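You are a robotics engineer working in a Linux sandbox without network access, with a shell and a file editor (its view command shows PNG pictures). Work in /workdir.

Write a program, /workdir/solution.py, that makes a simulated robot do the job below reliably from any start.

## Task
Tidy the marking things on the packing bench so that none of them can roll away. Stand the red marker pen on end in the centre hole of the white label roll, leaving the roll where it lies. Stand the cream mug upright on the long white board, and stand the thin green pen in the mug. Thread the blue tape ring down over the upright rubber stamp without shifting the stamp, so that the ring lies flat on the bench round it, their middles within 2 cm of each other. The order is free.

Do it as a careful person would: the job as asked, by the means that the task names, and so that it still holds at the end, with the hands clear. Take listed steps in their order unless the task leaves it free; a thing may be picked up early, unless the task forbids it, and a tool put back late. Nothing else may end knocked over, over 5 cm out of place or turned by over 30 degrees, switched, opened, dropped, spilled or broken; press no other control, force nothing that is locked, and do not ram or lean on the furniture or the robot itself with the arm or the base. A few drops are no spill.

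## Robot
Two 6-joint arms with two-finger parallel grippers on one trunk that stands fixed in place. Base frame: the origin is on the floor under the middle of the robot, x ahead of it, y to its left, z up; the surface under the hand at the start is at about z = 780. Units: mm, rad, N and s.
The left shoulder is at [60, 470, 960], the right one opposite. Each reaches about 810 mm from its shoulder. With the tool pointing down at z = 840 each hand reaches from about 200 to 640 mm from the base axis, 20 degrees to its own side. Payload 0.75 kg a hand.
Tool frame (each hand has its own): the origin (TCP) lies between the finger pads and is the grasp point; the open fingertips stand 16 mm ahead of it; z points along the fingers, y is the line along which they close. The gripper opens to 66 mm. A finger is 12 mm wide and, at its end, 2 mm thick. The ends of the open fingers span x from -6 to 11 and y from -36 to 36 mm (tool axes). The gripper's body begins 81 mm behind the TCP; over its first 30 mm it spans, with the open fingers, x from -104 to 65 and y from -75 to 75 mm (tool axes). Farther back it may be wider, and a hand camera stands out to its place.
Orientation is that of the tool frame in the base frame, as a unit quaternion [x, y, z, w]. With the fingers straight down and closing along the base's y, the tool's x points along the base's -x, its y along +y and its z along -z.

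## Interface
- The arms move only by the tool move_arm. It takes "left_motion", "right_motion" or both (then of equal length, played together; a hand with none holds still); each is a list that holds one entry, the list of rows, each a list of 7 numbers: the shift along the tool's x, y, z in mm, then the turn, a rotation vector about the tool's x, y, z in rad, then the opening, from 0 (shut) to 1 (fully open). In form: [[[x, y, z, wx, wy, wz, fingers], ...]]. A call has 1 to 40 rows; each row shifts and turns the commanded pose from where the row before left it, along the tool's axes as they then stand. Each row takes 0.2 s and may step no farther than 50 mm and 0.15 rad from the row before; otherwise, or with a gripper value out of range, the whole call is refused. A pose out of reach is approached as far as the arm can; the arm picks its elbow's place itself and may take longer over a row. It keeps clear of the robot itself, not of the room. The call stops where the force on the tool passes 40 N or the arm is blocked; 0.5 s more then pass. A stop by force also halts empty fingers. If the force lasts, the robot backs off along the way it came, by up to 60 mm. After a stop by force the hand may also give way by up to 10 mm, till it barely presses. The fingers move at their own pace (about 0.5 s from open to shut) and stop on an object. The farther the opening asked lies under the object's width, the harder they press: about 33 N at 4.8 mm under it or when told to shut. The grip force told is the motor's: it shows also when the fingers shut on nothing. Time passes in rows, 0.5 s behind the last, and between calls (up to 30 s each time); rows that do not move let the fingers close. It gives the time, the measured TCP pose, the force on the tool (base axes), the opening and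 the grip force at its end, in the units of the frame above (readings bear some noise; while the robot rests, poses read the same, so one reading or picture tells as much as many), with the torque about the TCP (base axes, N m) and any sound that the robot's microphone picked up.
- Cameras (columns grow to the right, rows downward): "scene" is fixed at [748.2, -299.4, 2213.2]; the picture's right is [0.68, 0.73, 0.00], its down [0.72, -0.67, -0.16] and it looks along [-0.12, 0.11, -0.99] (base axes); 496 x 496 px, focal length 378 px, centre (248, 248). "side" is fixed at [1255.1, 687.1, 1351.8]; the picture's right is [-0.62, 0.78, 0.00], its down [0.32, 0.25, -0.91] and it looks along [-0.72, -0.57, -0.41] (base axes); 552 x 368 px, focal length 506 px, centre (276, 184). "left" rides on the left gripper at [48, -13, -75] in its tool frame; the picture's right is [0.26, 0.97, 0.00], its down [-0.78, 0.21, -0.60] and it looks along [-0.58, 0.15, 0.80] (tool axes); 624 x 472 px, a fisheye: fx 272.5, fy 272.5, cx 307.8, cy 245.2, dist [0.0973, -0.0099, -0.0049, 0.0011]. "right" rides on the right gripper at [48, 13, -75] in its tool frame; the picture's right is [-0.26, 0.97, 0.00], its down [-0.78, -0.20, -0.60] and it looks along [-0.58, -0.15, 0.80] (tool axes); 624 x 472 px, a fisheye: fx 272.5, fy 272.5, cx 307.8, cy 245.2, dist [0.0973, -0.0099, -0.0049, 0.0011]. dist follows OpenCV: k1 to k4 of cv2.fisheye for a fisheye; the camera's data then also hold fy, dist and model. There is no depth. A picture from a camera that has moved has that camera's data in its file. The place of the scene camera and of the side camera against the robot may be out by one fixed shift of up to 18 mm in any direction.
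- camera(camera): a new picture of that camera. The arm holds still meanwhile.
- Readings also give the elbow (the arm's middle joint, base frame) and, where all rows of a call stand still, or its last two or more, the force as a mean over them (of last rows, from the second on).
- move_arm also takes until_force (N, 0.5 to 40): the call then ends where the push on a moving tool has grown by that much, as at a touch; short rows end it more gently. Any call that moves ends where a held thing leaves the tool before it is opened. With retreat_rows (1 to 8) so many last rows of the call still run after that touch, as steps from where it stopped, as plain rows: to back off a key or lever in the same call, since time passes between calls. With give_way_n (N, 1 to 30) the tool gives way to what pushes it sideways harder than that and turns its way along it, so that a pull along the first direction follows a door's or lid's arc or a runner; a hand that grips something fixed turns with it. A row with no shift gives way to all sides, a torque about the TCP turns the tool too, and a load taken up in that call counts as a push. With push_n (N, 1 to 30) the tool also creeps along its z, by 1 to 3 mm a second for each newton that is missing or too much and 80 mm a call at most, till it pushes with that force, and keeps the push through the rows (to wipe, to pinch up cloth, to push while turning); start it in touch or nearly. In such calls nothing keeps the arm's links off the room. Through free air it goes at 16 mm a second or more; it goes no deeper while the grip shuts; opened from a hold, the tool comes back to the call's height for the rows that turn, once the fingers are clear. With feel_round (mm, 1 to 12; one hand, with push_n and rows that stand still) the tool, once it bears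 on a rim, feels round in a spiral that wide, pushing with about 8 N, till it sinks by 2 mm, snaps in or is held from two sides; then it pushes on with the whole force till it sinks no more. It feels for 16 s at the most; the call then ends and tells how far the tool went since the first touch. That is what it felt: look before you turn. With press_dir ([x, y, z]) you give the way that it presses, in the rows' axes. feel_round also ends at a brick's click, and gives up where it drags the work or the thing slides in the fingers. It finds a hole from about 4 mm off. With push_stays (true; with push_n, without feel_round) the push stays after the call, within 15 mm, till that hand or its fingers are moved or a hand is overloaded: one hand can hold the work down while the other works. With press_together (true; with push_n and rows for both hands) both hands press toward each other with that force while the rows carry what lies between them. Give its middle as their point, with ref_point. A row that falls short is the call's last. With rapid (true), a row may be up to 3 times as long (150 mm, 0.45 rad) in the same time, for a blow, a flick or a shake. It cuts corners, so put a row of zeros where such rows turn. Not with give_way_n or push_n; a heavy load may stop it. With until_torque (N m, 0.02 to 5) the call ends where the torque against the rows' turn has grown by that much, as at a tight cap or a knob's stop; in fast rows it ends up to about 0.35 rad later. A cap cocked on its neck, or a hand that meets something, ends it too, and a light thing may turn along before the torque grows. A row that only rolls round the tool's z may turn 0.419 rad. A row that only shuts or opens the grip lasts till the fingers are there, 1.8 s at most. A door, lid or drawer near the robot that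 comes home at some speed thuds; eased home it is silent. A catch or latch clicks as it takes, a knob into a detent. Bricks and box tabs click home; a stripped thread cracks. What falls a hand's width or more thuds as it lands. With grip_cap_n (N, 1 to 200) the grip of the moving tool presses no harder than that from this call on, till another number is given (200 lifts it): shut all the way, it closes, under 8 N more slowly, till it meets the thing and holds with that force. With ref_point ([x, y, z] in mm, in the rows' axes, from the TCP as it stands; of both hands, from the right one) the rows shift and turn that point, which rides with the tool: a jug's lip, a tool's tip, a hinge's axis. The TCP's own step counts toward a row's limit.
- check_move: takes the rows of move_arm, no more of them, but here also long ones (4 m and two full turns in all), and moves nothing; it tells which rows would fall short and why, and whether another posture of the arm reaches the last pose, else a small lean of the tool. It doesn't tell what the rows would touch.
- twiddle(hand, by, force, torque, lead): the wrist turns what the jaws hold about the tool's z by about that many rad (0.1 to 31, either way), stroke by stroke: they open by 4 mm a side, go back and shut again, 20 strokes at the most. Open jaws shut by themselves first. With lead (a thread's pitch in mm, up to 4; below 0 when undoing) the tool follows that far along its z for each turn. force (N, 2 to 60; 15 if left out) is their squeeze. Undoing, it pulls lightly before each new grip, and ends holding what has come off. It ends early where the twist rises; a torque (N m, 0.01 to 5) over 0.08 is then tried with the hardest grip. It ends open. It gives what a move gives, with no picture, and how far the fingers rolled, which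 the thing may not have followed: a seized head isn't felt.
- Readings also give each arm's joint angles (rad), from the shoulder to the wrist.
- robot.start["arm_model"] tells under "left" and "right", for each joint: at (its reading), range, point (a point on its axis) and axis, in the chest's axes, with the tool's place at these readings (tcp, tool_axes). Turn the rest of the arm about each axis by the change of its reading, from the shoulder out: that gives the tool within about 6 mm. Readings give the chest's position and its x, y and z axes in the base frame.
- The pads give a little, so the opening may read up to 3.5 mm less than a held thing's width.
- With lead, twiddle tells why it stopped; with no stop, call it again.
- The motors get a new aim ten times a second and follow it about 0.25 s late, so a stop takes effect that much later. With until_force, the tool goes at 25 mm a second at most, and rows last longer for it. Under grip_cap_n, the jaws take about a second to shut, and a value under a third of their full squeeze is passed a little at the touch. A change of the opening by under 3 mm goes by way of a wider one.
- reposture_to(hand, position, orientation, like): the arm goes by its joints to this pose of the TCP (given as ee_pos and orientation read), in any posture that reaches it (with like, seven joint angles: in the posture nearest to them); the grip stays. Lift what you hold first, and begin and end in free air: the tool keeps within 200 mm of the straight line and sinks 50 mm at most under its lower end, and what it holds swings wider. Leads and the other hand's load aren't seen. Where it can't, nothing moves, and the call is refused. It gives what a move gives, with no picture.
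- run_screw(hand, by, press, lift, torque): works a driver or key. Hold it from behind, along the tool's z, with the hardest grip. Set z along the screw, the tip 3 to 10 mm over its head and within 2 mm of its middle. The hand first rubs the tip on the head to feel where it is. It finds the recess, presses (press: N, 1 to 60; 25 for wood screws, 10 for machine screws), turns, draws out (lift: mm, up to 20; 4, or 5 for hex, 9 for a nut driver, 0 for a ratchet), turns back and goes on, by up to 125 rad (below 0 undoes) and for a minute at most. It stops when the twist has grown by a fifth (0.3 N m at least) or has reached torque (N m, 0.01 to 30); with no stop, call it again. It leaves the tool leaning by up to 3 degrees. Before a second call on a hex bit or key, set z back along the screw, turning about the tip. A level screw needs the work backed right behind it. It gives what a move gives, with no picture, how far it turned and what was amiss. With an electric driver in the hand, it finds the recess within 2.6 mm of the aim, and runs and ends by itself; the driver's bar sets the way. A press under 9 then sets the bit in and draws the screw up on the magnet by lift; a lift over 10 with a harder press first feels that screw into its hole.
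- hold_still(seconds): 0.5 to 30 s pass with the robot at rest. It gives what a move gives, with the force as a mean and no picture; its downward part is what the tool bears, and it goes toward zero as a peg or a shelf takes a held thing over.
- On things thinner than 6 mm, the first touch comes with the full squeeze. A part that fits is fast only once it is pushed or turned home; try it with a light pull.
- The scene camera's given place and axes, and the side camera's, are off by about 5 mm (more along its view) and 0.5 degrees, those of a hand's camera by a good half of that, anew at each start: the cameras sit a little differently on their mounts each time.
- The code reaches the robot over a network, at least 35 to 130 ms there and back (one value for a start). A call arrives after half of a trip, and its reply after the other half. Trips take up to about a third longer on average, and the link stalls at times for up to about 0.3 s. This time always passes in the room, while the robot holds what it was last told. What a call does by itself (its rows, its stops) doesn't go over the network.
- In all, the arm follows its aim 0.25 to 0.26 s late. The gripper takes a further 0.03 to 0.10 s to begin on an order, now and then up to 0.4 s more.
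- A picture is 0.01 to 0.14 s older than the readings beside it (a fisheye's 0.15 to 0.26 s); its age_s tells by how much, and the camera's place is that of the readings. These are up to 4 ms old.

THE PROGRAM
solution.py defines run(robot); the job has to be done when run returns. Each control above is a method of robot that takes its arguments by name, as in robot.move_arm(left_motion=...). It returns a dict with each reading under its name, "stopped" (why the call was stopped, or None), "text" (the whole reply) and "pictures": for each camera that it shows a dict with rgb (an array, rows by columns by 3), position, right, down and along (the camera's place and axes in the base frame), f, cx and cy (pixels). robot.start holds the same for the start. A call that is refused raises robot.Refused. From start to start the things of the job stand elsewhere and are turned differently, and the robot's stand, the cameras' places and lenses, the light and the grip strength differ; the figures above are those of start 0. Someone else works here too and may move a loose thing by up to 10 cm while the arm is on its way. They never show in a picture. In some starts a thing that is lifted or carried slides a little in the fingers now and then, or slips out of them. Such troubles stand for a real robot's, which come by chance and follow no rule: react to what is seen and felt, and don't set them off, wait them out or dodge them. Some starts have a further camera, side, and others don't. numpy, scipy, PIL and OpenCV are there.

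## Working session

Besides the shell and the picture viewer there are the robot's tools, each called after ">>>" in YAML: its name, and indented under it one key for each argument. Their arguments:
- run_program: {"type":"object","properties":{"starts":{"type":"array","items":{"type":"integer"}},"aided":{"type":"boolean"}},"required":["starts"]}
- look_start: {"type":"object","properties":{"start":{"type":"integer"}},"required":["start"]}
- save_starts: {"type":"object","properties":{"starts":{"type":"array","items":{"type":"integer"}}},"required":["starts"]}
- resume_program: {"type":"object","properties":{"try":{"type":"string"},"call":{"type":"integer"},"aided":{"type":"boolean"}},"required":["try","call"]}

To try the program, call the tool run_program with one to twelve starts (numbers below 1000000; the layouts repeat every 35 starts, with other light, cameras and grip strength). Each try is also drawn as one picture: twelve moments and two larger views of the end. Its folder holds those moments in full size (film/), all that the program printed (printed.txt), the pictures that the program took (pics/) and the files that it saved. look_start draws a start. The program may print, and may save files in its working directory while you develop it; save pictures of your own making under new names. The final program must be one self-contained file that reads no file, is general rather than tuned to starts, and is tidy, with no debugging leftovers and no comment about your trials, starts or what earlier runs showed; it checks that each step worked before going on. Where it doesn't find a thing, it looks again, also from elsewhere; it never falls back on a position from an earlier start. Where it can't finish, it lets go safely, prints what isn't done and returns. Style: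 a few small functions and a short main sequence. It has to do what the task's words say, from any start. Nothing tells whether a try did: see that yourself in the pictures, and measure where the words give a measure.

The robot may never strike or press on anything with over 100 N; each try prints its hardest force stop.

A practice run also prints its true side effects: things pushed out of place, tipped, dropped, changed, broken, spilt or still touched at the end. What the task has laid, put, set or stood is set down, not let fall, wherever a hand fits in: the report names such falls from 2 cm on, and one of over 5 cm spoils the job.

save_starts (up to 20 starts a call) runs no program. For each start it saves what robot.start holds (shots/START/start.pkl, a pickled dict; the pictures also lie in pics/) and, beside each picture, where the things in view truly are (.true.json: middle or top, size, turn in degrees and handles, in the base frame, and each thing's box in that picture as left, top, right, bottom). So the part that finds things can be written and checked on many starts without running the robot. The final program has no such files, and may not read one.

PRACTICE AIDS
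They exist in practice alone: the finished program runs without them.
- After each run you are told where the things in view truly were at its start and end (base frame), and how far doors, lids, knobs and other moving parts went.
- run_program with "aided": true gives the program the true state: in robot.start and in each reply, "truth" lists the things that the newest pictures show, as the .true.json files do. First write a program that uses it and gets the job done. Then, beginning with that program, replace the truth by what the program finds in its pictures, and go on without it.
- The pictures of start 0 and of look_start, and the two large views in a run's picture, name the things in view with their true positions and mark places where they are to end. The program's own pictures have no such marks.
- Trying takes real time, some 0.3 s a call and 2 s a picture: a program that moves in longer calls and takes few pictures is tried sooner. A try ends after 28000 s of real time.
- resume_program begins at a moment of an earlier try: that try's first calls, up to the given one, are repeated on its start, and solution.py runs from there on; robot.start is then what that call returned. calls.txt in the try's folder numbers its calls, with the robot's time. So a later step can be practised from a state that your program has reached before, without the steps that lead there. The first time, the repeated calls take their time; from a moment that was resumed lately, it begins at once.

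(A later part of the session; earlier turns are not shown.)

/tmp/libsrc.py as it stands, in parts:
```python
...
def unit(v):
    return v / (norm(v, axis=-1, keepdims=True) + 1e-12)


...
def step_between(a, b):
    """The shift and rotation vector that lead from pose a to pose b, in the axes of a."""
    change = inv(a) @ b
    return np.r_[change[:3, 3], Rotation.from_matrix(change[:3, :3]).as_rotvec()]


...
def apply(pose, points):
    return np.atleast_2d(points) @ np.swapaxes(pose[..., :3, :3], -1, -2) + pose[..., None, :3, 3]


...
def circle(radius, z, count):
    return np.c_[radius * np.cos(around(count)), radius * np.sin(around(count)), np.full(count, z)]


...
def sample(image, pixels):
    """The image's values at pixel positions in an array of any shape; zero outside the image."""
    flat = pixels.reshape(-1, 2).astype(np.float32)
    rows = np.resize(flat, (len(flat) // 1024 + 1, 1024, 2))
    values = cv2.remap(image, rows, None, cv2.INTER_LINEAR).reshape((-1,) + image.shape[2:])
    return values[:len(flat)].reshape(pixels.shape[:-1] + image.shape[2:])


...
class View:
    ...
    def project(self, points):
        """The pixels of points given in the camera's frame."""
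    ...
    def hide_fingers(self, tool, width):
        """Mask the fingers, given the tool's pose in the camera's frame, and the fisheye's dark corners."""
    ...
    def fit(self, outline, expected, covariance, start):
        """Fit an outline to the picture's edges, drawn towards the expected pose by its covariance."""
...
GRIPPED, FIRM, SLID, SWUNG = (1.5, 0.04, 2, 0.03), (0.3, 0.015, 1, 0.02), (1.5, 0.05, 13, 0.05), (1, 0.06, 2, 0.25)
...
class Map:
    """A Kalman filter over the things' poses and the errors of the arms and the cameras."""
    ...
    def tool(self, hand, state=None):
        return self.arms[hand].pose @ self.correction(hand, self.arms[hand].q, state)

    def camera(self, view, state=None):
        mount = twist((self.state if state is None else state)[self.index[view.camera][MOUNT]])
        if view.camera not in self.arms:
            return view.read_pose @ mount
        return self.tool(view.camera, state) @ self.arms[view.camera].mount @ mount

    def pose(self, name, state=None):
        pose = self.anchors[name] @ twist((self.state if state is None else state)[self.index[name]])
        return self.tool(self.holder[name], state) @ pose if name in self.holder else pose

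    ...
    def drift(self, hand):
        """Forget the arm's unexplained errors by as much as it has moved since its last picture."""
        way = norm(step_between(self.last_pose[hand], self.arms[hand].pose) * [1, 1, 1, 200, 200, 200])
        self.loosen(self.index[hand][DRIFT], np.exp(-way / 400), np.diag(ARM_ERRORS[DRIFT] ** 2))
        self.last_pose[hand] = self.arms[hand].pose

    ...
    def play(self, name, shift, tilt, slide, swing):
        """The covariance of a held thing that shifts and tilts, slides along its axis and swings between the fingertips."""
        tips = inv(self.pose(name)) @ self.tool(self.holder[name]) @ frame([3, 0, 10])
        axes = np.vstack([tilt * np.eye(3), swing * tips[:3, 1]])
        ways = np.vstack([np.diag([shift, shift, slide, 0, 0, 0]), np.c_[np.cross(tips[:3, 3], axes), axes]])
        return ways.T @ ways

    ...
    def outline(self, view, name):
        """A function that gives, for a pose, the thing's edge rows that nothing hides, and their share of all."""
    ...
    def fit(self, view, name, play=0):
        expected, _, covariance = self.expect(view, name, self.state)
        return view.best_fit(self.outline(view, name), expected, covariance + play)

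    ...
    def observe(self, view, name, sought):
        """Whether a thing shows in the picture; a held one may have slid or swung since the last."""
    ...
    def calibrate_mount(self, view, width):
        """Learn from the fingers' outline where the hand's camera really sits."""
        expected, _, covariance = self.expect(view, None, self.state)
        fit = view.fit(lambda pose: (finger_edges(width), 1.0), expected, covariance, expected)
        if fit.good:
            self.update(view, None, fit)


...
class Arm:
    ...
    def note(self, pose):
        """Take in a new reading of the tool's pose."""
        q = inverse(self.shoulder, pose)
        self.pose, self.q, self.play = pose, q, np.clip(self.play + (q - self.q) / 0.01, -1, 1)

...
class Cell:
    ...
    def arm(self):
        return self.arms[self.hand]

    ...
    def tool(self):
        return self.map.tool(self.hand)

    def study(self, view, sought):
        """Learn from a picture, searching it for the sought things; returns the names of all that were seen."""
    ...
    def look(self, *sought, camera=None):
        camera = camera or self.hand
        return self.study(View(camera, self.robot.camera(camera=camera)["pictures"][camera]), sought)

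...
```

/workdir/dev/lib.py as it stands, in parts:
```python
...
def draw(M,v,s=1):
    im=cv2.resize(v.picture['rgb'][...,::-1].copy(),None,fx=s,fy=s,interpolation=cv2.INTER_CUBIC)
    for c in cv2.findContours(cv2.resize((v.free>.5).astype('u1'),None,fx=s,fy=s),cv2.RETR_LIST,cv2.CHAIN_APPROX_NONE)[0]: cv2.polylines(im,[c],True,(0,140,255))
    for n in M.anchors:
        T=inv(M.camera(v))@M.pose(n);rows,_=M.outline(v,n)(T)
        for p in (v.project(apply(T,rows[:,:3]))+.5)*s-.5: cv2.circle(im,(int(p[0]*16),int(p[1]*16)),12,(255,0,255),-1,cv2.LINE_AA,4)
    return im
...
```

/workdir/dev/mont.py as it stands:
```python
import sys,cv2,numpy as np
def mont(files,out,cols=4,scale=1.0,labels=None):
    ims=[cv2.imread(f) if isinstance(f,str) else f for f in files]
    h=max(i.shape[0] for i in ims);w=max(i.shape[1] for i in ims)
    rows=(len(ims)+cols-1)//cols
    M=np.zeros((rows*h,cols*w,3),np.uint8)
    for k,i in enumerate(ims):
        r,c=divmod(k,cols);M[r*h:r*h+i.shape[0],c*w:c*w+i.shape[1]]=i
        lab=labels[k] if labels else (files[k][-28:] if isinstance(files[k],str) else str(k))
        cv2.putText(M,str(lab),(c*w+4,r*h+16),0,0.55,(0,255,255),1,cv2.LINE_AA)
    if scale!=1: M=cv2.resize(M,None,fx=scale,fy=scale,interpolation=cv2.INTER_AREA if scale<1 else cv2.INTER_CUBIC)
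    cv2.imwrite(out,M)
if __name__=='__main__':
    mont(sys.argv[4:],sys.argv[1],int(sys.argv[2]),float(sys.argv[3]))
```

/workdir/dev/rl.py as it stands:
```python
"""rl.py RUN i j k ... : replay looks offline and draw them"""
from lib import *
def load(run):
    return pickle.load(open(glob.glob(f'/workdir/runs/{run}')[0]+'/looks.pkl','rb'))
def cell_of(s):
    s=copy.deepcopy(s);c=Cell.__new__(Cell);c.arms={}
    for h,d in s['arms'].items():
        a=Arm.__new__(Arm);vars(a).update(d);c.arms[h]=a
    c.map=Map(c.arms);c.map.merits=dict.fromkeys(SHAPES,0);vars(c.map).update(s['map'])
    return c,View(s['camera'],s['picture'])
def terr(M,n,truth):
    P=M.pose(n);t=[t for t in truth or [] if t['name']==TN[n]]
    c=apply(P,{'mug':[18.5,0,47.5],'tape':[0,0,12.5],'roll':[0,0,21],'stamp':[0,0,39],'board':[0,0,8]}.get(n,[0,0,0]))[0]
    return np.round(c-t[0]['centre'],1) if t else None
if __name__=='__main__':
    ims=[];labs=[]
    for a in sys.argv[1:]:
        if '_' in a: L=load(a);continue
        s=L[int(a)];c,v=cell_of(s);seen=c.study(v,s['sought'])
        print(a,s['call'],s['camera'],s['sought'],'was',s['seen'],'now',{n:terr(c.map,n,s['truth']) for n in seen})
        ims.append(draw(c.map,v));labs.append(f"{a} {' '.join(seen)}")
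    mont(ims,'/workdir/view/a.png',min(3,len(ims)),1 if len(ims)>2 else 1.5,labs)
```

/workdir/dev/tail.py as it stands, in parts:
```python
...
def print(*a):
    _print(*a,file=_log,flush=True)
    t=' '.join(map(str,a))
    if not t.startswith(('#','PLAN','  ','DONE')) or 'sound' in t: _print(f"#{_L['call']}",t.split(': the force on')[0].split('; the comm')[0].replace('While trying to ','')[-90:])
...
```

```bash
cd /workdir; cp /tmp/final_v10.py solution.py; grep -n "LOOK\|While" runs/040_start24/log.txt | sed -n 12,55p | cut -c1-230; cat dev/lib.py | head -60
```

```text
36:#23 LOOK11 left ['pen'] 1.3s fing=0.88 | stamp q0.97 [ 6.6  2.9 -0.2] tilt 0/0 | marker q1.0 [ 4.7  0.2 -0.2] tilt 90/0 | pen q1.0 [6.9 0.4 0. ] tilt 90/0 MISSED 
40:#25 LOOK12 left [] 0.5s fing=1.0 | tape q0.98 [8.1 2.1 0.4] tilt 0/0 | roll q1.0 [ 5.9  2.4 -0.3] tilt 0/0 | stamp q1.0 [ 6.8  2.8 -0.2] tilt 0/0 | marker q0.95 [ 4.9  0.3 -0.2] tilt 90/0 | pen q0.96 [7.  0.4 0. ] tilt 90/0 MIS
43:#27 LOOK13 left [] 0.4s fing=1.0 | tape q1.0 [8.4 1.8 0.4] tilt 0/0 | stamp q0.96 [ 7.1  2.6 -0.2] tilt 0/0 | pen q0.93 [7.3 0.3 0. ] tilt 90/0 MISSED 
46:#29 LOOK14 left [] 0.4s fing=1.0 | tape q1.0 [8.3 1.4 0.4] tilt 0/0 | stamp q0.98 [ 7.3  2.4 -0.2] tilt 0/0 | pen q0.92 [ 7.1  0.1 -0. ] tilt 90/0 MISSED 
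50:#32 LOOK15 left [] 0.5s fing=0.6 | roll q1.0 [ 6.1  2.3 -0.3] tilt 0/0 | mug q0.84 [5.5 4.7 2.6] tilt 2/0 MISSED ['pen']
53:While trying to stand the pen in the mug: the left arm stopped in row 1 (left hand): the held thing left the tool; the commanded pose is now the measured one
59:#37 LOOK16 left ['pen'] 2.2s fing=0.85 | stamp q0.99 [ 7.2  2.6 -0.2] tilt 0/0 | marker q1.0 [ 4.9 -0.  -0.2] tilt 90/0 | pen q1.0 [7.7 1.1 1. ] tilt 90/54 MISSED 
63:#39 LOOK17 left [] 0.5s fing=1.0 | tape q0.97 [8.3 1.4 0.5] tilt 0/0 | roll q1.0 [ 6.1  2.3 -0.3] tilt 0/0 | stamp q1.0 [ 7.3  2.5 -0.3] tilt 0/0 | marker q0.98 [ 4.9  0.  -0.1] tilt 90/0 | pen q0.89 [7.6 0.7 1. ] tilt 90/54 MI
66:#41 LOOK18 left [] 0.6s fing=1.0 | tape q0.98 [8.3 1.2 0.4] tilt 0/0 | stamp q0.97 [ 7.3  2.5 -0.2] tilt 0/0 | pen q0.81 [7.6 0.7 0.9] tilt 90/54 MISSED 
69:#43 LOOK19 left [] 0.6s fing=1.0 | tape q1.0 [8.3 1.1 0.4] tilt 0/0 | stamp q0.93 [ 7.4  2.4 -0.2] tilt 0/0 | pen q0.87 [7.4 0.8 0.9] tilt 90/54 MISSED 
73:#46 LOOK20 left [] 0.5s fing=0.6 | roll q1.0 [ 6.   2.2 -0.3] tilt 0/0 | mug q0.96 [5.7 4.5 3. ] tilt 2/0 MISSED ['pen']
76:#48 LOOK21 left [] 0.5s fing=None | tape q1.0 [8.6 0.7 0.4] tilt 0/0 | stamp q1.0 [ 7.4  2.3 -0.3] tilt 0/0 | mug q0.7 [6.4 3.8 3. ] tilt 2/0 | board q0.99 [4.4 4.8 0.1] tilt 0/0 MISSED ['pen']
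79:#50 LOOK22 left [] 0.7s fing=None | tape q1.0 [8.5 0.8 0.4] tilt 0/0 | stamp q1.0 [ 7.2  2.4 -0.3] tilt 0/0 | mug q0.73 [6.7 3.5 2.9] tilt 2/0 | board q0.96 [4.  5.2 0.1] tilt 0/0 MISSED ['pen']
84:#53 LOOK23 left [] 0.6s fing=None | tape q1.0 [8.5 0.8 0.4] tilt 0/0 | stamp q1.0 [ 7.2  2.5 -0.3] tilt 0/0 | mug q0.68 [6.8 3.4 2.8] tilt 2/0 | board q0.98 [3.7 5.3 0.1] tilt 0/0 MISSED ['pen']
87:#55 LOOK24 left [] 0.5s fing=None | tape q1.0 [8.5 0.9 0.4] tilt 0/0 | stamp q1.0 [ 7.1  2.6 -0.3] tilt 0/0 | mug q0.7 [6.9 3.3 2.8] tilt 2/0 | board q0.99 [3.5 5.5 0.1] tilt 0/0 MISSED ['pen']
92:#58 LOOK25 left [] 0.4s fing=None | tape q1.0 [8.5 0.9 0.4] tilt 0/0 | stamp q1.0 [ 7.   2.6 -0.3] tilt 0/0 | mug q0.72 [7.  3.2 2.8] tilt 2/0 | board q0.97 [3.4 5.7 0.2] tilt 0/0 MISSED ['pen']
95:#60 LOOK26 left [] 0.5s fing=None | tape q1.0 [8.5 1.  0.4] tilt 0/0 | stamp q1.0 [ 7.   2.7 -0.3] tilt 0/0 | board q0.99 [3.3 5.7 0.2] tilt 0/0 MISSED ['pen']
100:#63 LOOK27 left [] 0.6s fing=None | tape q1.0 [8.5 1.  0.3] tilt 0/0 | stamp q1.0 [ 6.9  2.7 -0.3] tilt 0/0 | mug q0.69 [7.  3.1 2.8] tilt 2/0 | board q0.98 [3.2 5.7 0.2] tilt 0/0 MISSED ['pen']
103:#65 LOOK28 left [] 0.7s fing=None | tape q1.0 [8.5 1.1 0.3] tilt 0/0 | stamp q1.0 [ 6.9  2.8 -0.3] tilt 0/0 | mug q0.72 [7.  3.  2.8] tilt 2/0 | board q0.96 [3.1 5.8 0.2] tilt 0/0 MISSED ['pen']
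106:While trying to stand the pen in the mug: the pen does not go down at its place
112:#70 LOOK29 left [] 0.4s fing=None | roll q1.0 [ 5.7  2.2 -0.3] tilt 0/0 | stamp q0.98 [ 7.   2.6 -0.3] tilt 0/0 MISSED ['pen']
115:#72 LOOK30 left [] 0.3s fing=None | roll q0.99 [ 5.8  2.2 -0.3] tilt 0/0 MISSED ['pen']
118:#74 LOOK31 left [] 0.3s fing=None | roll q1.0 [ 5.8  2.2 -0.3] tilt 0/0 MISSED ['pen']
124:#78 LOOK32 left ['pen'] 2.1s fing=None | tape q1.0 [11.1  3.2  0.3] tilt 0/0 | roll q1.0 [ 7.2  4.3 -0.3] tilt 0/0 | stamp q0.97 [ 8.9  4.8 -0.3] tilt 0/0 | pen q0.93 [5.9 1.9 1.7] tilt 90/54 MISSED 
128:#80 LOOK33 left [] 0.5s fing=0.9 | roll q1.0 [ 7.2  4.1 -0.4] tilt 0/0 | marker q0.93 [ 5.1  1.6 -0. ] tilt 90/0 | pen q0.96 [5.9 2.2 1.2] tilt 90/54 MISSED 
131:#82 LOOK34 left [] 0.3s fing=0.92 | roll q0.97 [ 7.1  4.1 -0.4] tilt 0/0 | marker q1.0 [5.  1.4 0. ] tilt 90/0 | pen q0.97 [5.9 2.2 1.6] tilt 92/54 MISSED 
134:#84 LOOK35 left [] 0.4s fing=0.78 | pen q0.92 [5.9 2.3 1.5] tilt 93/54 MISSED 
138:#87 LOOK36 left [] 0.5s fing=None | roll q0.99 [ 7.1  4.1 -0.4] tilt 0/0 | pen* q0.92 [5.4 2.5 1.5] tilt 95/60 MISSED 
141:#89 LOOK37 left [] 0.7s fing=None | pen* q0.78 [-2.1  6.2 -3.4] tilt 3/90 MISSED 
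142:#90 LOOK38 scene [] 0.5s fing=None | tape q1.0 [10.6  3.   0.3] tilt 0/0 | roll q0.97 [ 7.1  4.1 -0.5] tilt 0/0 | stamp q0.98 [ 8.6  4.5 -0.3] tilt 0/0 | marker q1.0 [5.1 1.4 0. ] tilt 90/0 | mug q0.89 [8.1 5.2 2.7] tilt 2/0 |
145:#92 LOOK39 left [] 0.7s fing=None | board q0.97 [4.5 7.9 0.2] tilt 0/0 | pen* q0.74 [-1.5  6.2 -3.4] tilt 3/92 MISSED 
148:#94 LOOK40 left [] 1.1s fing=None | mug q0.97 [7.9 5.5 2.3] tilt 2/0 | board q0.95 [4.3 8.1 0.3] tilt 0/0 | pen* q0.81 [ 1.1  4.8 -1.7] tilt 3/93 MISSED 
151:#96 LOOK41 left [] 0.3s fing=None | mug q0.89 [7.5 5.6 2.4] tilt 2/0 MISSED ['pen']
156:#100 LOOK42 left [] 0.7s fing=0.98 | tape q0.98 [10.6  3.3  0.3] tilt 0/0 | stamp q1.0 [ 8.5  4.5 -0.3] tilt 0/0 | mug q0.79 [7.4 5.6 2.5] tilt 2/0 | board q0.98 [4.1 8.1 0.3] tilt 0/0 MISSED 
160:#103 LOOK43 right ['tape'] 1.2s fing=1.0 | tape q0.99 [12.3  4.5  0.4] tilt 0/0 | roll q1.0 [ 8.   4.6 -0.5] tilt 0/0 | stamp q1.0 [ 9.8  5.3 -0.3] tilt 0/0 | marker q0.99 [5.6 2.2 0. ] tilt 90/0 | mug q0.76 [8.  6.6 2.4] tilt
164:#105 LOOK44 right [] 0.3s fing=0.92 | tape q1.0 [12.2  4.7  0.4] tilt 0/0 MISSED 
167:#107 LOOK45 right [] 0.3s fing=0.68 | tape q1.0 [11.9  4.6  0.3] tilt 0/0 MISSED 
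170:#109 LOOK46 right [] 0.2s fing=None | tape q1.0 [11.7  4.5  0.3] tilt 0/0 MISSED 
174:#112 LOOK47 right [] 0.4s fing=0.73 | tape* q1.0 [11.2  4.5 -0.7] tilt 1/1 MISSED 
177:#114 LOOK48 right [] 0.5s fing=0.88 | tape* q0.99 [ 9.1  4.9 -0.5] tilt 1/1 | stamp q0.89 [ 9.4  5.2 -0.3] tilt 0/0 MISSED 
180:#116 LOOK49 right [] 0.6s fing=0.9 | tape* q0.99 [ 9.4  4.9 -0.1] tilt 0/0 | stamp q0.9 [ 9.5  5.2 -0.3] tilt 0/0 MISSED 
187:#120 LOOK50 right [] 0.3s fing=0.82 | tape* q1.0 [ 9.5  4.6 -0.7] tilt 0/0 | stamp q1.0 [ 9.6  5.3 -0.3] tilt 0/0 MISSED 
190:#122 LOOK51 right [] 0.5s fing=None | tape* q1.0 [ 9.5  5.  -0.5] tilt 1/1 | stamp q0.93 [ 9.3  5.1 -0.3] tilt 0/0 MISSED 
193:#124 LOOK52 right [] 0.3s fing=None | tape* q1.0 [ 9.3  4.9 -0.3] tilt 0/0 | stamp q0.91 [ 9.2  5.  -0.3] tilt 0/0 MISSED 
import os;os.environ["OPENBLAS_NUM_THREADS"]="1"
import glob,pickle,json,sys,os,time
src=''.join(open(f).read() for f in sorted(glob.glob('/workdir/src/[a-z]_*.py')))
open('/tmp/libsrc.py','w').write(src)
exec(compile(src,'/tmp/libsrc.py','exec'))
np.set_printoptions(precision=2,suppress=True,linewidth=220)
from mont import mont
TN={'tape':'masking tape','roll':'large label roll','stamp':'rubber stamp','marker':'marker pen','mug':'mug','board':'stop board','pen':'pen'}
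class FakeArm:
    def __init__(s,h,st):
        s.hand=h;m=st['arm_model'][h];s.shoulder=np.array(m['point'][1])+[0,0,960];s.play=np.zeros(6)
        s.mount=inv(frame(np.array(m['tcp'])+[0,0,960],Rotation.from_matrix(np.array(m['tool_axes']).T).as_matrix()))@View(h,st['pictures'][h]).read_pose;s.q=None
    def see(s,v,w=66):
        s.pose=v.read_pose@inv(s.mount);q=inverse(s.shoulder,s.pose)
        if s.q is not None: s.play=np.clip(s.play+(q-s.q)/.01,-1,1)
        s.q=q
def truthxy(t):
    p=np.array(t['centre'][:2]);a=np.radians(t['yaw'])
    if t['name']=='mug': p=p-18.5*np.array([np.cos(a),np.sin(a)])
    return p,t['yaw']
def err(M,n,T):
    if n not in M.anchors: return f'{n}:MISSING'
    if TN[n] not in T: return f'{n}:?'
    P=M.pose(n)@inv(GUISES[n][0].rest);p,y=truthxy(T[TN[n]]);k=360/dict(tape=72,roll=72,stamp=2,board=2).get(n,1)
    dy=(np.degrees(np.arctan2(P[1,0],P[0,0]))-y+k/2)%k-k/2
    d=P[:2,3]-p
    return f'{n}:{d[0]:.0f},{d[1]:.0f}'+(f',{dy:.0f}d' if k>10 else '')
def draw(M,v,s=1):
    im=cv2.resize(v.picture['rgb'][...,::-1].copy(),None,fx=s,fy=s,interpolation=cv2.INTER_CUBIC)
    for c in cv2.findContours(cv2.resize((v.free>.5).astype('u1'),None,fx=s,fy=s),cv2.RETR_LIST,cv2.CHAIN_APPROX_NONE)[0]: cv2.polylines(im,[c],True,(0,140,255))
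    for n in M.anchors:
        T=inv(M.camera(v))@M.pose(n);rows,_=M.outline(v,n)(T)
        for p in (v.project(apply(T,rows[:,:3]))+.5)*s-.5: cv2.circle(im,(int(p[0]*16),int(p[1]*16)),12,(255,0,255),-1,cv2.LINE_AA,4)
    return im
cv2.setNumThreads(1)
class FakeRobot:
    def __init__(s,n): s.start=pickle.load(open(f'/workdir/shots/{n}/start.pkl','rb'))
```

```bash
cd /workdir/dev; cat > t_held.py <<'E'
"""t_held.py RUN look... : the fits of the held thing"""
from rl import *
ims=[];labs=[]
for a in sys.argv[1:]:
    if '_' in a: L=load(a);continue
    s=L[int(a)];c,v=cell_of(s);M=c.map;arm=c.arms[v.camera]
    arm.note(v.read_pose@inv(arm.mount));M.drift(v.camera);M.calibrate_mount(v,arm.width);v.hide_fingers(inv(M.camera(v))@M.tool(v.camera),arm.width)
    for n in M.holder:
        E=inv(M.camera(v))@M.pose(n)
        fits=[M.fit(v,n,M.play(n,*w)) for w in (FIRM,SLID,SWUNG)]
        print(a,n,'w',arm.width,'in tool',(inv(M.tool(v.camera))@M.pose(n))[:3,[3,2]].T.ravel(),'share',round(M.outline(v,n)(E)[1],2),[(round(float(f.quality),2),round(float(f.surprise),1),round(float(M.outline(v,n)(f.pose)[1]),2)) for f in fits])
        k=3;im=draw(M,v,k)
        for f,col in zip(fits,[(0,255,255),(255,255,0),(0,0,255)]):
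            rows,_=M.outline(v,n)(f.pose)
            for p in (v.project(apply(f.pose,rows[:,:3]))+.5)*k-.5: cv2.circle(im,(int(p[0]*16),int(p[1]*16)),20,col,-1,cv2.LINE_AA,4)
        ims.append(im[90*k:330*k,240*k:420*k]);labs.append(a)
mont(ims,'/workdir/view/a.png',min(4,len(ims)),.85,labs)
E
python3 t_held.py 040_start24 15 20 22 36
```

```text
15 pen w 8.4 in tool [-32.15  -1.08  25.24   0.94  -0.    -0.34] share 0.08 [(0.0, inf, 0.08), (0.0, inf, 0.08), (0.0, inf, 0.08)]
20 pen w 8.4 in tool [-31.62   0.13  25.12   0.94  -0.    -0.34] share 0.12 [(0.0, inf, 0.12), (0.0, inf, 0.12), (0.0, inf, 0.12)]
22 pen w 8.2 in tool [-31.62   0.13  25.12   0.94  -0.    -0.34] share 0.11 [(0.0, inf, 0.11), (0.0, inf, 0.11), (0.0, inf, 0.11)]
36 pen w 8.0 in tool [36.07  1.32 28.08 -0.91 -0.01 -0.41] share 0.59 [(0.92, 1.2, 0.58), (0.92, 0.8, 0.58), (0.92, 0.8, 0.58)]
```

View /workdir/view/a.png

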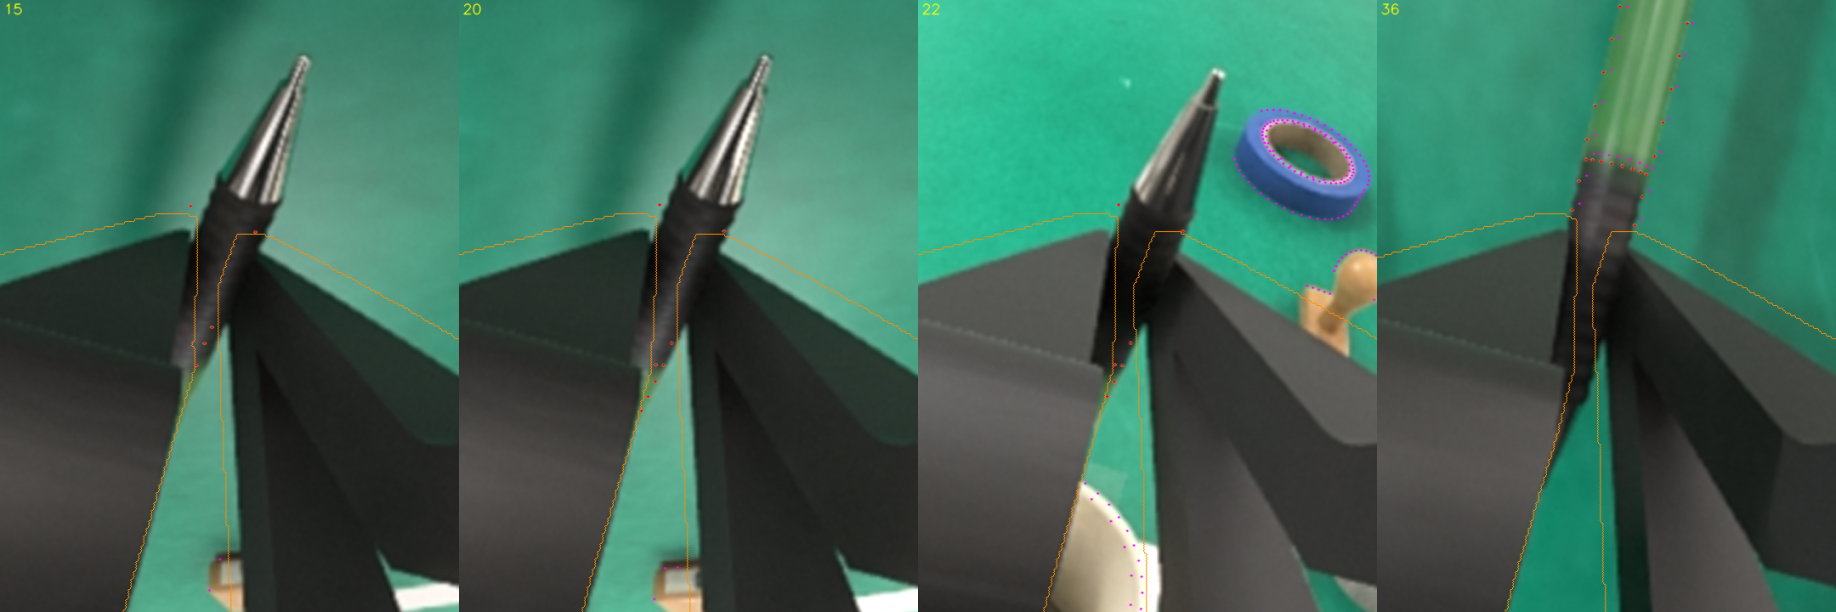

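```bash
cd /workdir/dev; cat > /tmp/c.py <<'E'
from rl import *
out=[]
for d in sorted(glob.glob('/workdir/runs/0[2-4]*_start*/looks.pkl')):
    r=d.split('/')[-2]
    if int(r[:3])<22: continue
    try: L=load(r)
    except Exception: continue
    for i,s in enumerate(L):
        h=s['map'].get('holder',{})
        for n in('pen','marker'):
            if h.get(n)==s['camera']:
                s['id']=f'{r}:{i}';s['n']=n;out.append(s)
pickle.dump([s for s in out if s['n']=='pen'],open('/tmp/heldpen.pkl','wb'))
import collections
C=collections.defaultdict(list)
for s in out:
    A=s['map']['anchors'][s['n']]
    C[s['n'],'body seen' if A[0,3]>3 else 'body hidden','+z out' if A[0,2]>0 else '-z out'].append(s)
for k,v in sorted(C.items()):
    runs=collections.defaultdict(str)
    for s in v: runs[s['id'].split(':')[0].replace('_start','/')]+='+' if s['n'] in s['seen'] else '-'
    print(k,len(runs),np.mean([s['n'] in s['seen'] for s in v]).round(2),{r:x for r,x in runs.items() if '-' in x[:-1] or (k[0]=='pen' and k[1]=='body hidden')})
E
PYTHONPATH=. python3 /tmp/c.py
```

```text
Traceback (most recent call last):
  File "/tmp/c.py", line 1, in <module>
    from rl import *
  File "/workdir/dev/rl.py", line 2, in <module>
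    from lib import *
  File "/workdir/dev/lib.py", line 5, in <module>
    exec(compile(src,'/tmp/libsrc.py','exec'))
    ~~~~^^^^^^^^^^^^^^^^^^^^^^^^^^^^^^^^^^^^^^
  File "/tmp/libsrc.py", line 11, in <module>
    import cv2
ModuleNotFoundError: No module named 'cv2'
```

```bash
cd /workdir/dev; cp /tmp/c.py t_heldstat.py; python3 t_heldstat.py
```

```text
('marker', 'body hidden', '+z out') 3 1.0 {}
('marker', 'body seen', '+z out') 5 1.0 {}
('marker', 'body seen', '-z out') 61 1.0 {}
('pen', 'body hidden', '+z out') 8 0.71 {'024/46': '++++', '026/52': '+++++', '027/46': '++++', '028/81': '++++', '028/87': '+++++', '038/116': '+++++', '038/122': '+++++', '040/24': '-------------'}
('pen', 'body hidden', '-z out') 19 0.86 {'022/15': '+++++', '022/35': '+++++', '022/38': '+++++', '022/39': '+++++', '024/42': '+++++', '024/45': '+++++', '024/47': '-----+', '026/50': '+---------', '027/50': '++++++', '027/70': '+++++', '027/73': '+++++', '028/70': '+++++', '028/77': '+++++', '028/80': '+++++', '028/82': '+++++', '028/85': '+++++', '038/115': '+', '038/117': '+++++', '038/120': '+++++'}
('pen', 'body seen', '+z out') 17 0.83 {}
('pen', 'body seen', '-z out') 27 0.85 {}
```

```bash
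cd /workdir/dev; cat > t_held2.py <<'E'
"""t_held2.py : all held-pen looks; V=1 draws the first look of the grips that hide the body"""
from rl import *
import collections
S=pickle.load(open('/tmp/heldpen.pkl','rb'));ims=[];labs=[];R=collections.defaultdict(list)
part=int(sys.argv[1]) if len(sys.argv)>1 else None
runs=sorted({s['id'].split(':')[0] for s in S})
for s in S:
    r=s['id'].split(':')[0];A=s['map']['anchors']['pen'];key=(r.replace('_start','/'),*A[[0,2],3].round().astype(int).tolist(),*A[[0,2],2].round(1).tolist())
    if part is not None and runs.index(r)%2!=part: continue
    if os.environ.get('V') and (A[0,3]>3 or key in R): continue
    if os.environ.get('H') and A[0,3]>3: continue
    try: c,v=cell_of(s)
    except Exception as e: continue
    M=c.map;arm=c.arms[v.camera];n='pen'
    if len(M.state)!=len(Map(c.arms).state): continue
    arm.note(v.read_pose@inv(arm.mount));M.drift(v.camera);M.calibrate_mount(v,arm.width);v.hide_fingers(inv(M.camera(v))@M.tool(v.camera),arm.width)
    E=inv(M.camera(v))@M.pose(n);sh=M.outline(v,n)(E)[1];B=inv(M.tool(v.camera))@M.pose(n);f=M.fit(v,n,M.play(n,*FIRM))
    ok=M.observe(v,n,False);d=step_between(B,inv(M.tool(v.camera))@M.pose(n))
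    R[key].append(f"{'+' if ok else '-'}{100*f.quality:.0f}"+(f'[{norm(d[:3]):.0f}mm {norm(d[3:5]):.2f}]' if norm(d[:3])>4 or norm(d[3:5])>.07 else '')+(f' s{sh:.2f}' if key not in R or not R[key] else ''))
    if os.environ.get('V'): k=2;ims.append(draw(M,v,k)[70*k:400*k,250*k:400*k]);labs.append(s['id'])
for k,v in R.items(): print(*k,'|',*v)
if ims: mont(ims[-18:],'/workdir/view/a.png',9,.72,labs[-18:])
E
V=1 python3 t_held2.py
```

```text
022/15 -32 22 -1.0 0.3 | +92 s0.52
022/15 -32 20 -1.0 0.3 | +85 s0.48
022/15 -32 18 -1.0 0.3 | +88 s0.51
022/15 -32 19 -1.0 0.3 | +87 s0.51
022/35 -32 22 -1.0 0.3 | +94 s0.48
022/35 -35 23 -1.0 0.3 | +90[6mm 0.01] s0.56
022/35 -34 22 -1.0 0.3 | +96 s0.56
022/38 -35 40 -0.8 0.6 | +89 s0.43
022/38 -37 41 -0.8 0.6 | +94[12mm 0.20] s0.50
022/38 -37 42 -0.8 0.6 | +97 s0.50
022/39 -33 22 -1.0 0.3 | +95 s0.50
022/39 -34 21 -1.0 0.3 | +97 s0.62
022/39 -35 21 -1.0 0.3 | +93 s0.62
024/42 -41 24 -1.0 0.3 | +92 s0.62
024/42 -41 23 -1.0 0.3 | +93[8mm 0.10] s0.52
024/42 -42 25 -1.0 0.3 | +90 s0.42
024/45 -32 21 -1.0 0.3 | +85 s0.52
024/45 -32 20 -1.0 0.3 | +95 s0.62
024/45 -34 21 -1.0 0.3 | +97 s0.59
024/46 -33 3 1.0 0.3 | +100 s0.38
024/46 -35 2 1.0 0.3 | +100 s0.38
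024/46 -35 3 1.0 0.3 | +100 s0.38
024/47 -33 26 -0.9 0.3 | -0 s0.13
024/47 -40 29 -0.9 0.3 | +100 s0.38
026/50 -33 22 -1.0 0.3 | +94 s0.45
026/50 -34 20 -1.0 0.3 | -81 s0.46
026/50 -28 37 -0.8 0.6 | +93 s0.25
026/52 -41 21 1.0 -0.2 | +95 s0.47
026/52 -42 20 1.0 -0.2 | +98 s0.38
027/46 -32 2 1.0 0.3 | +100 s0.44
027/50 -32 21 -1.0 0.3 | +90 s0.45
027/70 -34 21 -1.0 0.3 | +89 s0.61
027/73 -34 39 -0.8 0.6 | +74[9mm 0.03] s0.50
028/70 -41 23 -1.0 0.3 | +94 s0.45
028/77 -40 25 -1.0 0.3 | +90 s0.47
028/80 -35 20 -1.0 0.3 | +86 s0.48
028/81 -40 0 1.0 0.3 | +94[5mm 0.07] s0.38
028/82 -40 28 -0.9 0.3 | +98 s0.78
028/85 -34 22 -1.0 0.3 | +92[2mm 0.11] s0.81
028/87 -42 21 1.0 -0.2 | +85 s0.38
038/115 -32 22 -1.0 0.3 | +90[5mm 0.02] s0.52
038/116 -32 23 1.0 -0.3 | +87 s0.36
038/117 -33 26 -0.9 0.3 | +91 s0.48
038/120 -33 21 -1.0 0.3 | +96 s0.52
038/122 -40 19 1.0 -0.2 | +75 s0.36
040/24 -32 25 0.9 -0.3 | -0 s0.08
```

View /workdir/view/a.png

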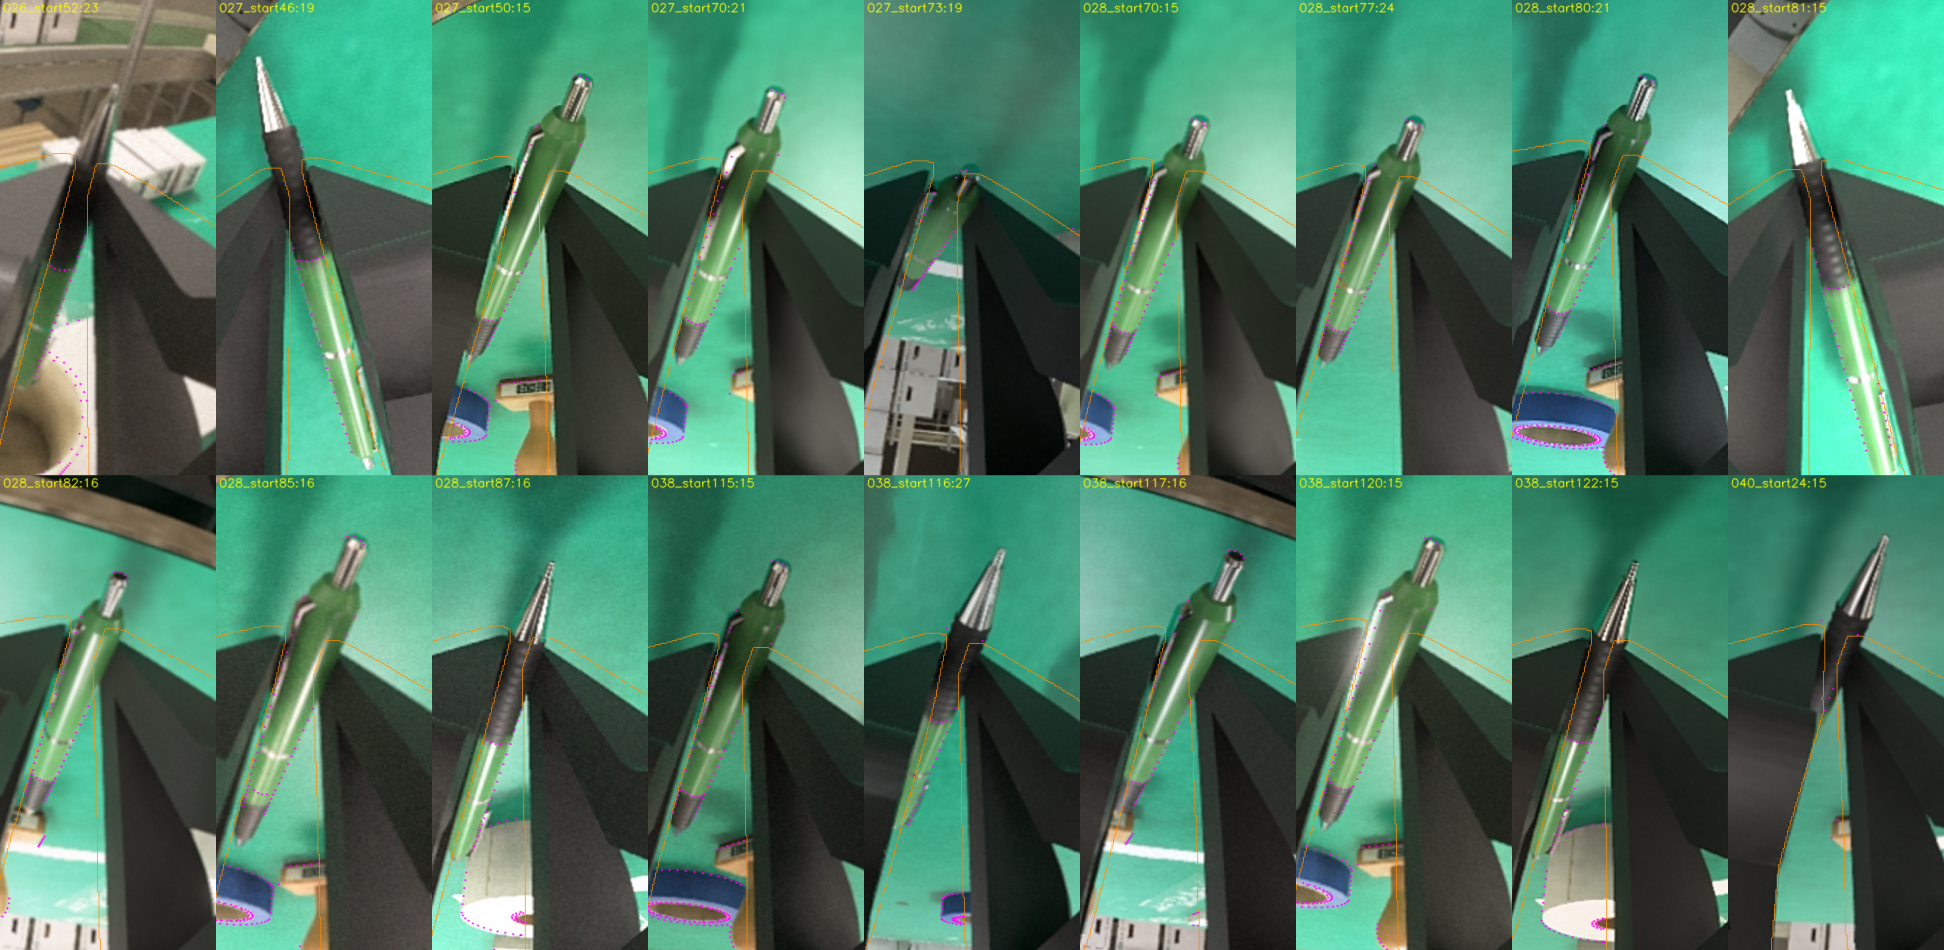

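```bash
cd /workdir/dev; cat > t_rect.py <<'E'
from rl import *
ims=[];labs=[]
for a in ['027_start46:19','028_start81:15','038_start116:27','038_start122:15','040_start24:14','040_start24:13','040_start24:36','040_start24:35','028_start85:16','038_start120:15','038_start120:14','027_start70:21']:
    r,i=a.split(':');s=load(r)[int(i)];c,v=cell_of(s);c.study(v,[]);M=c.map
    f=M.fit(v,'pen',np.diag(np.square([1,1,1,.02,.02,.001])));P=f.pose;eye=inv(P)[:3,3];side=unit(np.cross(Z,eye))
    z=np.r_[np.arange(-74,-50,.05),np.arange(16,24,.05),np.arange(44,75,.05)];rr=np.arange(-7,7,.05)
    pts=z[None,:,None]*Z+rr[:,None,None]*side
    im=np.clip(sample(v.rgb,v.project(apply(P,pts.reshape(-1,3)))),0,255).reshape(len(rr),len(z),3).astype('u1')[...,::-1].copy()
    for k,zz in enumerate(z):
        if abs(zz/5-round(zz/5))<.004: im[::4,k]=(255,0,255);cv2.putText(im,str(round(zz)),(k-12,275),0,.55,(0,0,0),2)
    for k in range(20,280,40): im[k,::6]=(0,255,255)
    ims.append(im);labs.append(a)
mont(ims,'/workdir/view/a.png',2,.7,labs)
E
python3 t_rect.py; python3 t_held2.py 0 > /tmp/h0.txt & python3 t_held2.py 1 > /tmp/h1.txt; wait; cat /tmp/h0.txt /tmp/h1.txt | sort -s -k1,1 > /tmp/held_old.txt; wc -l /tmp/held_old.txt
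```

```text
122 /tmp/held_old.txt
```

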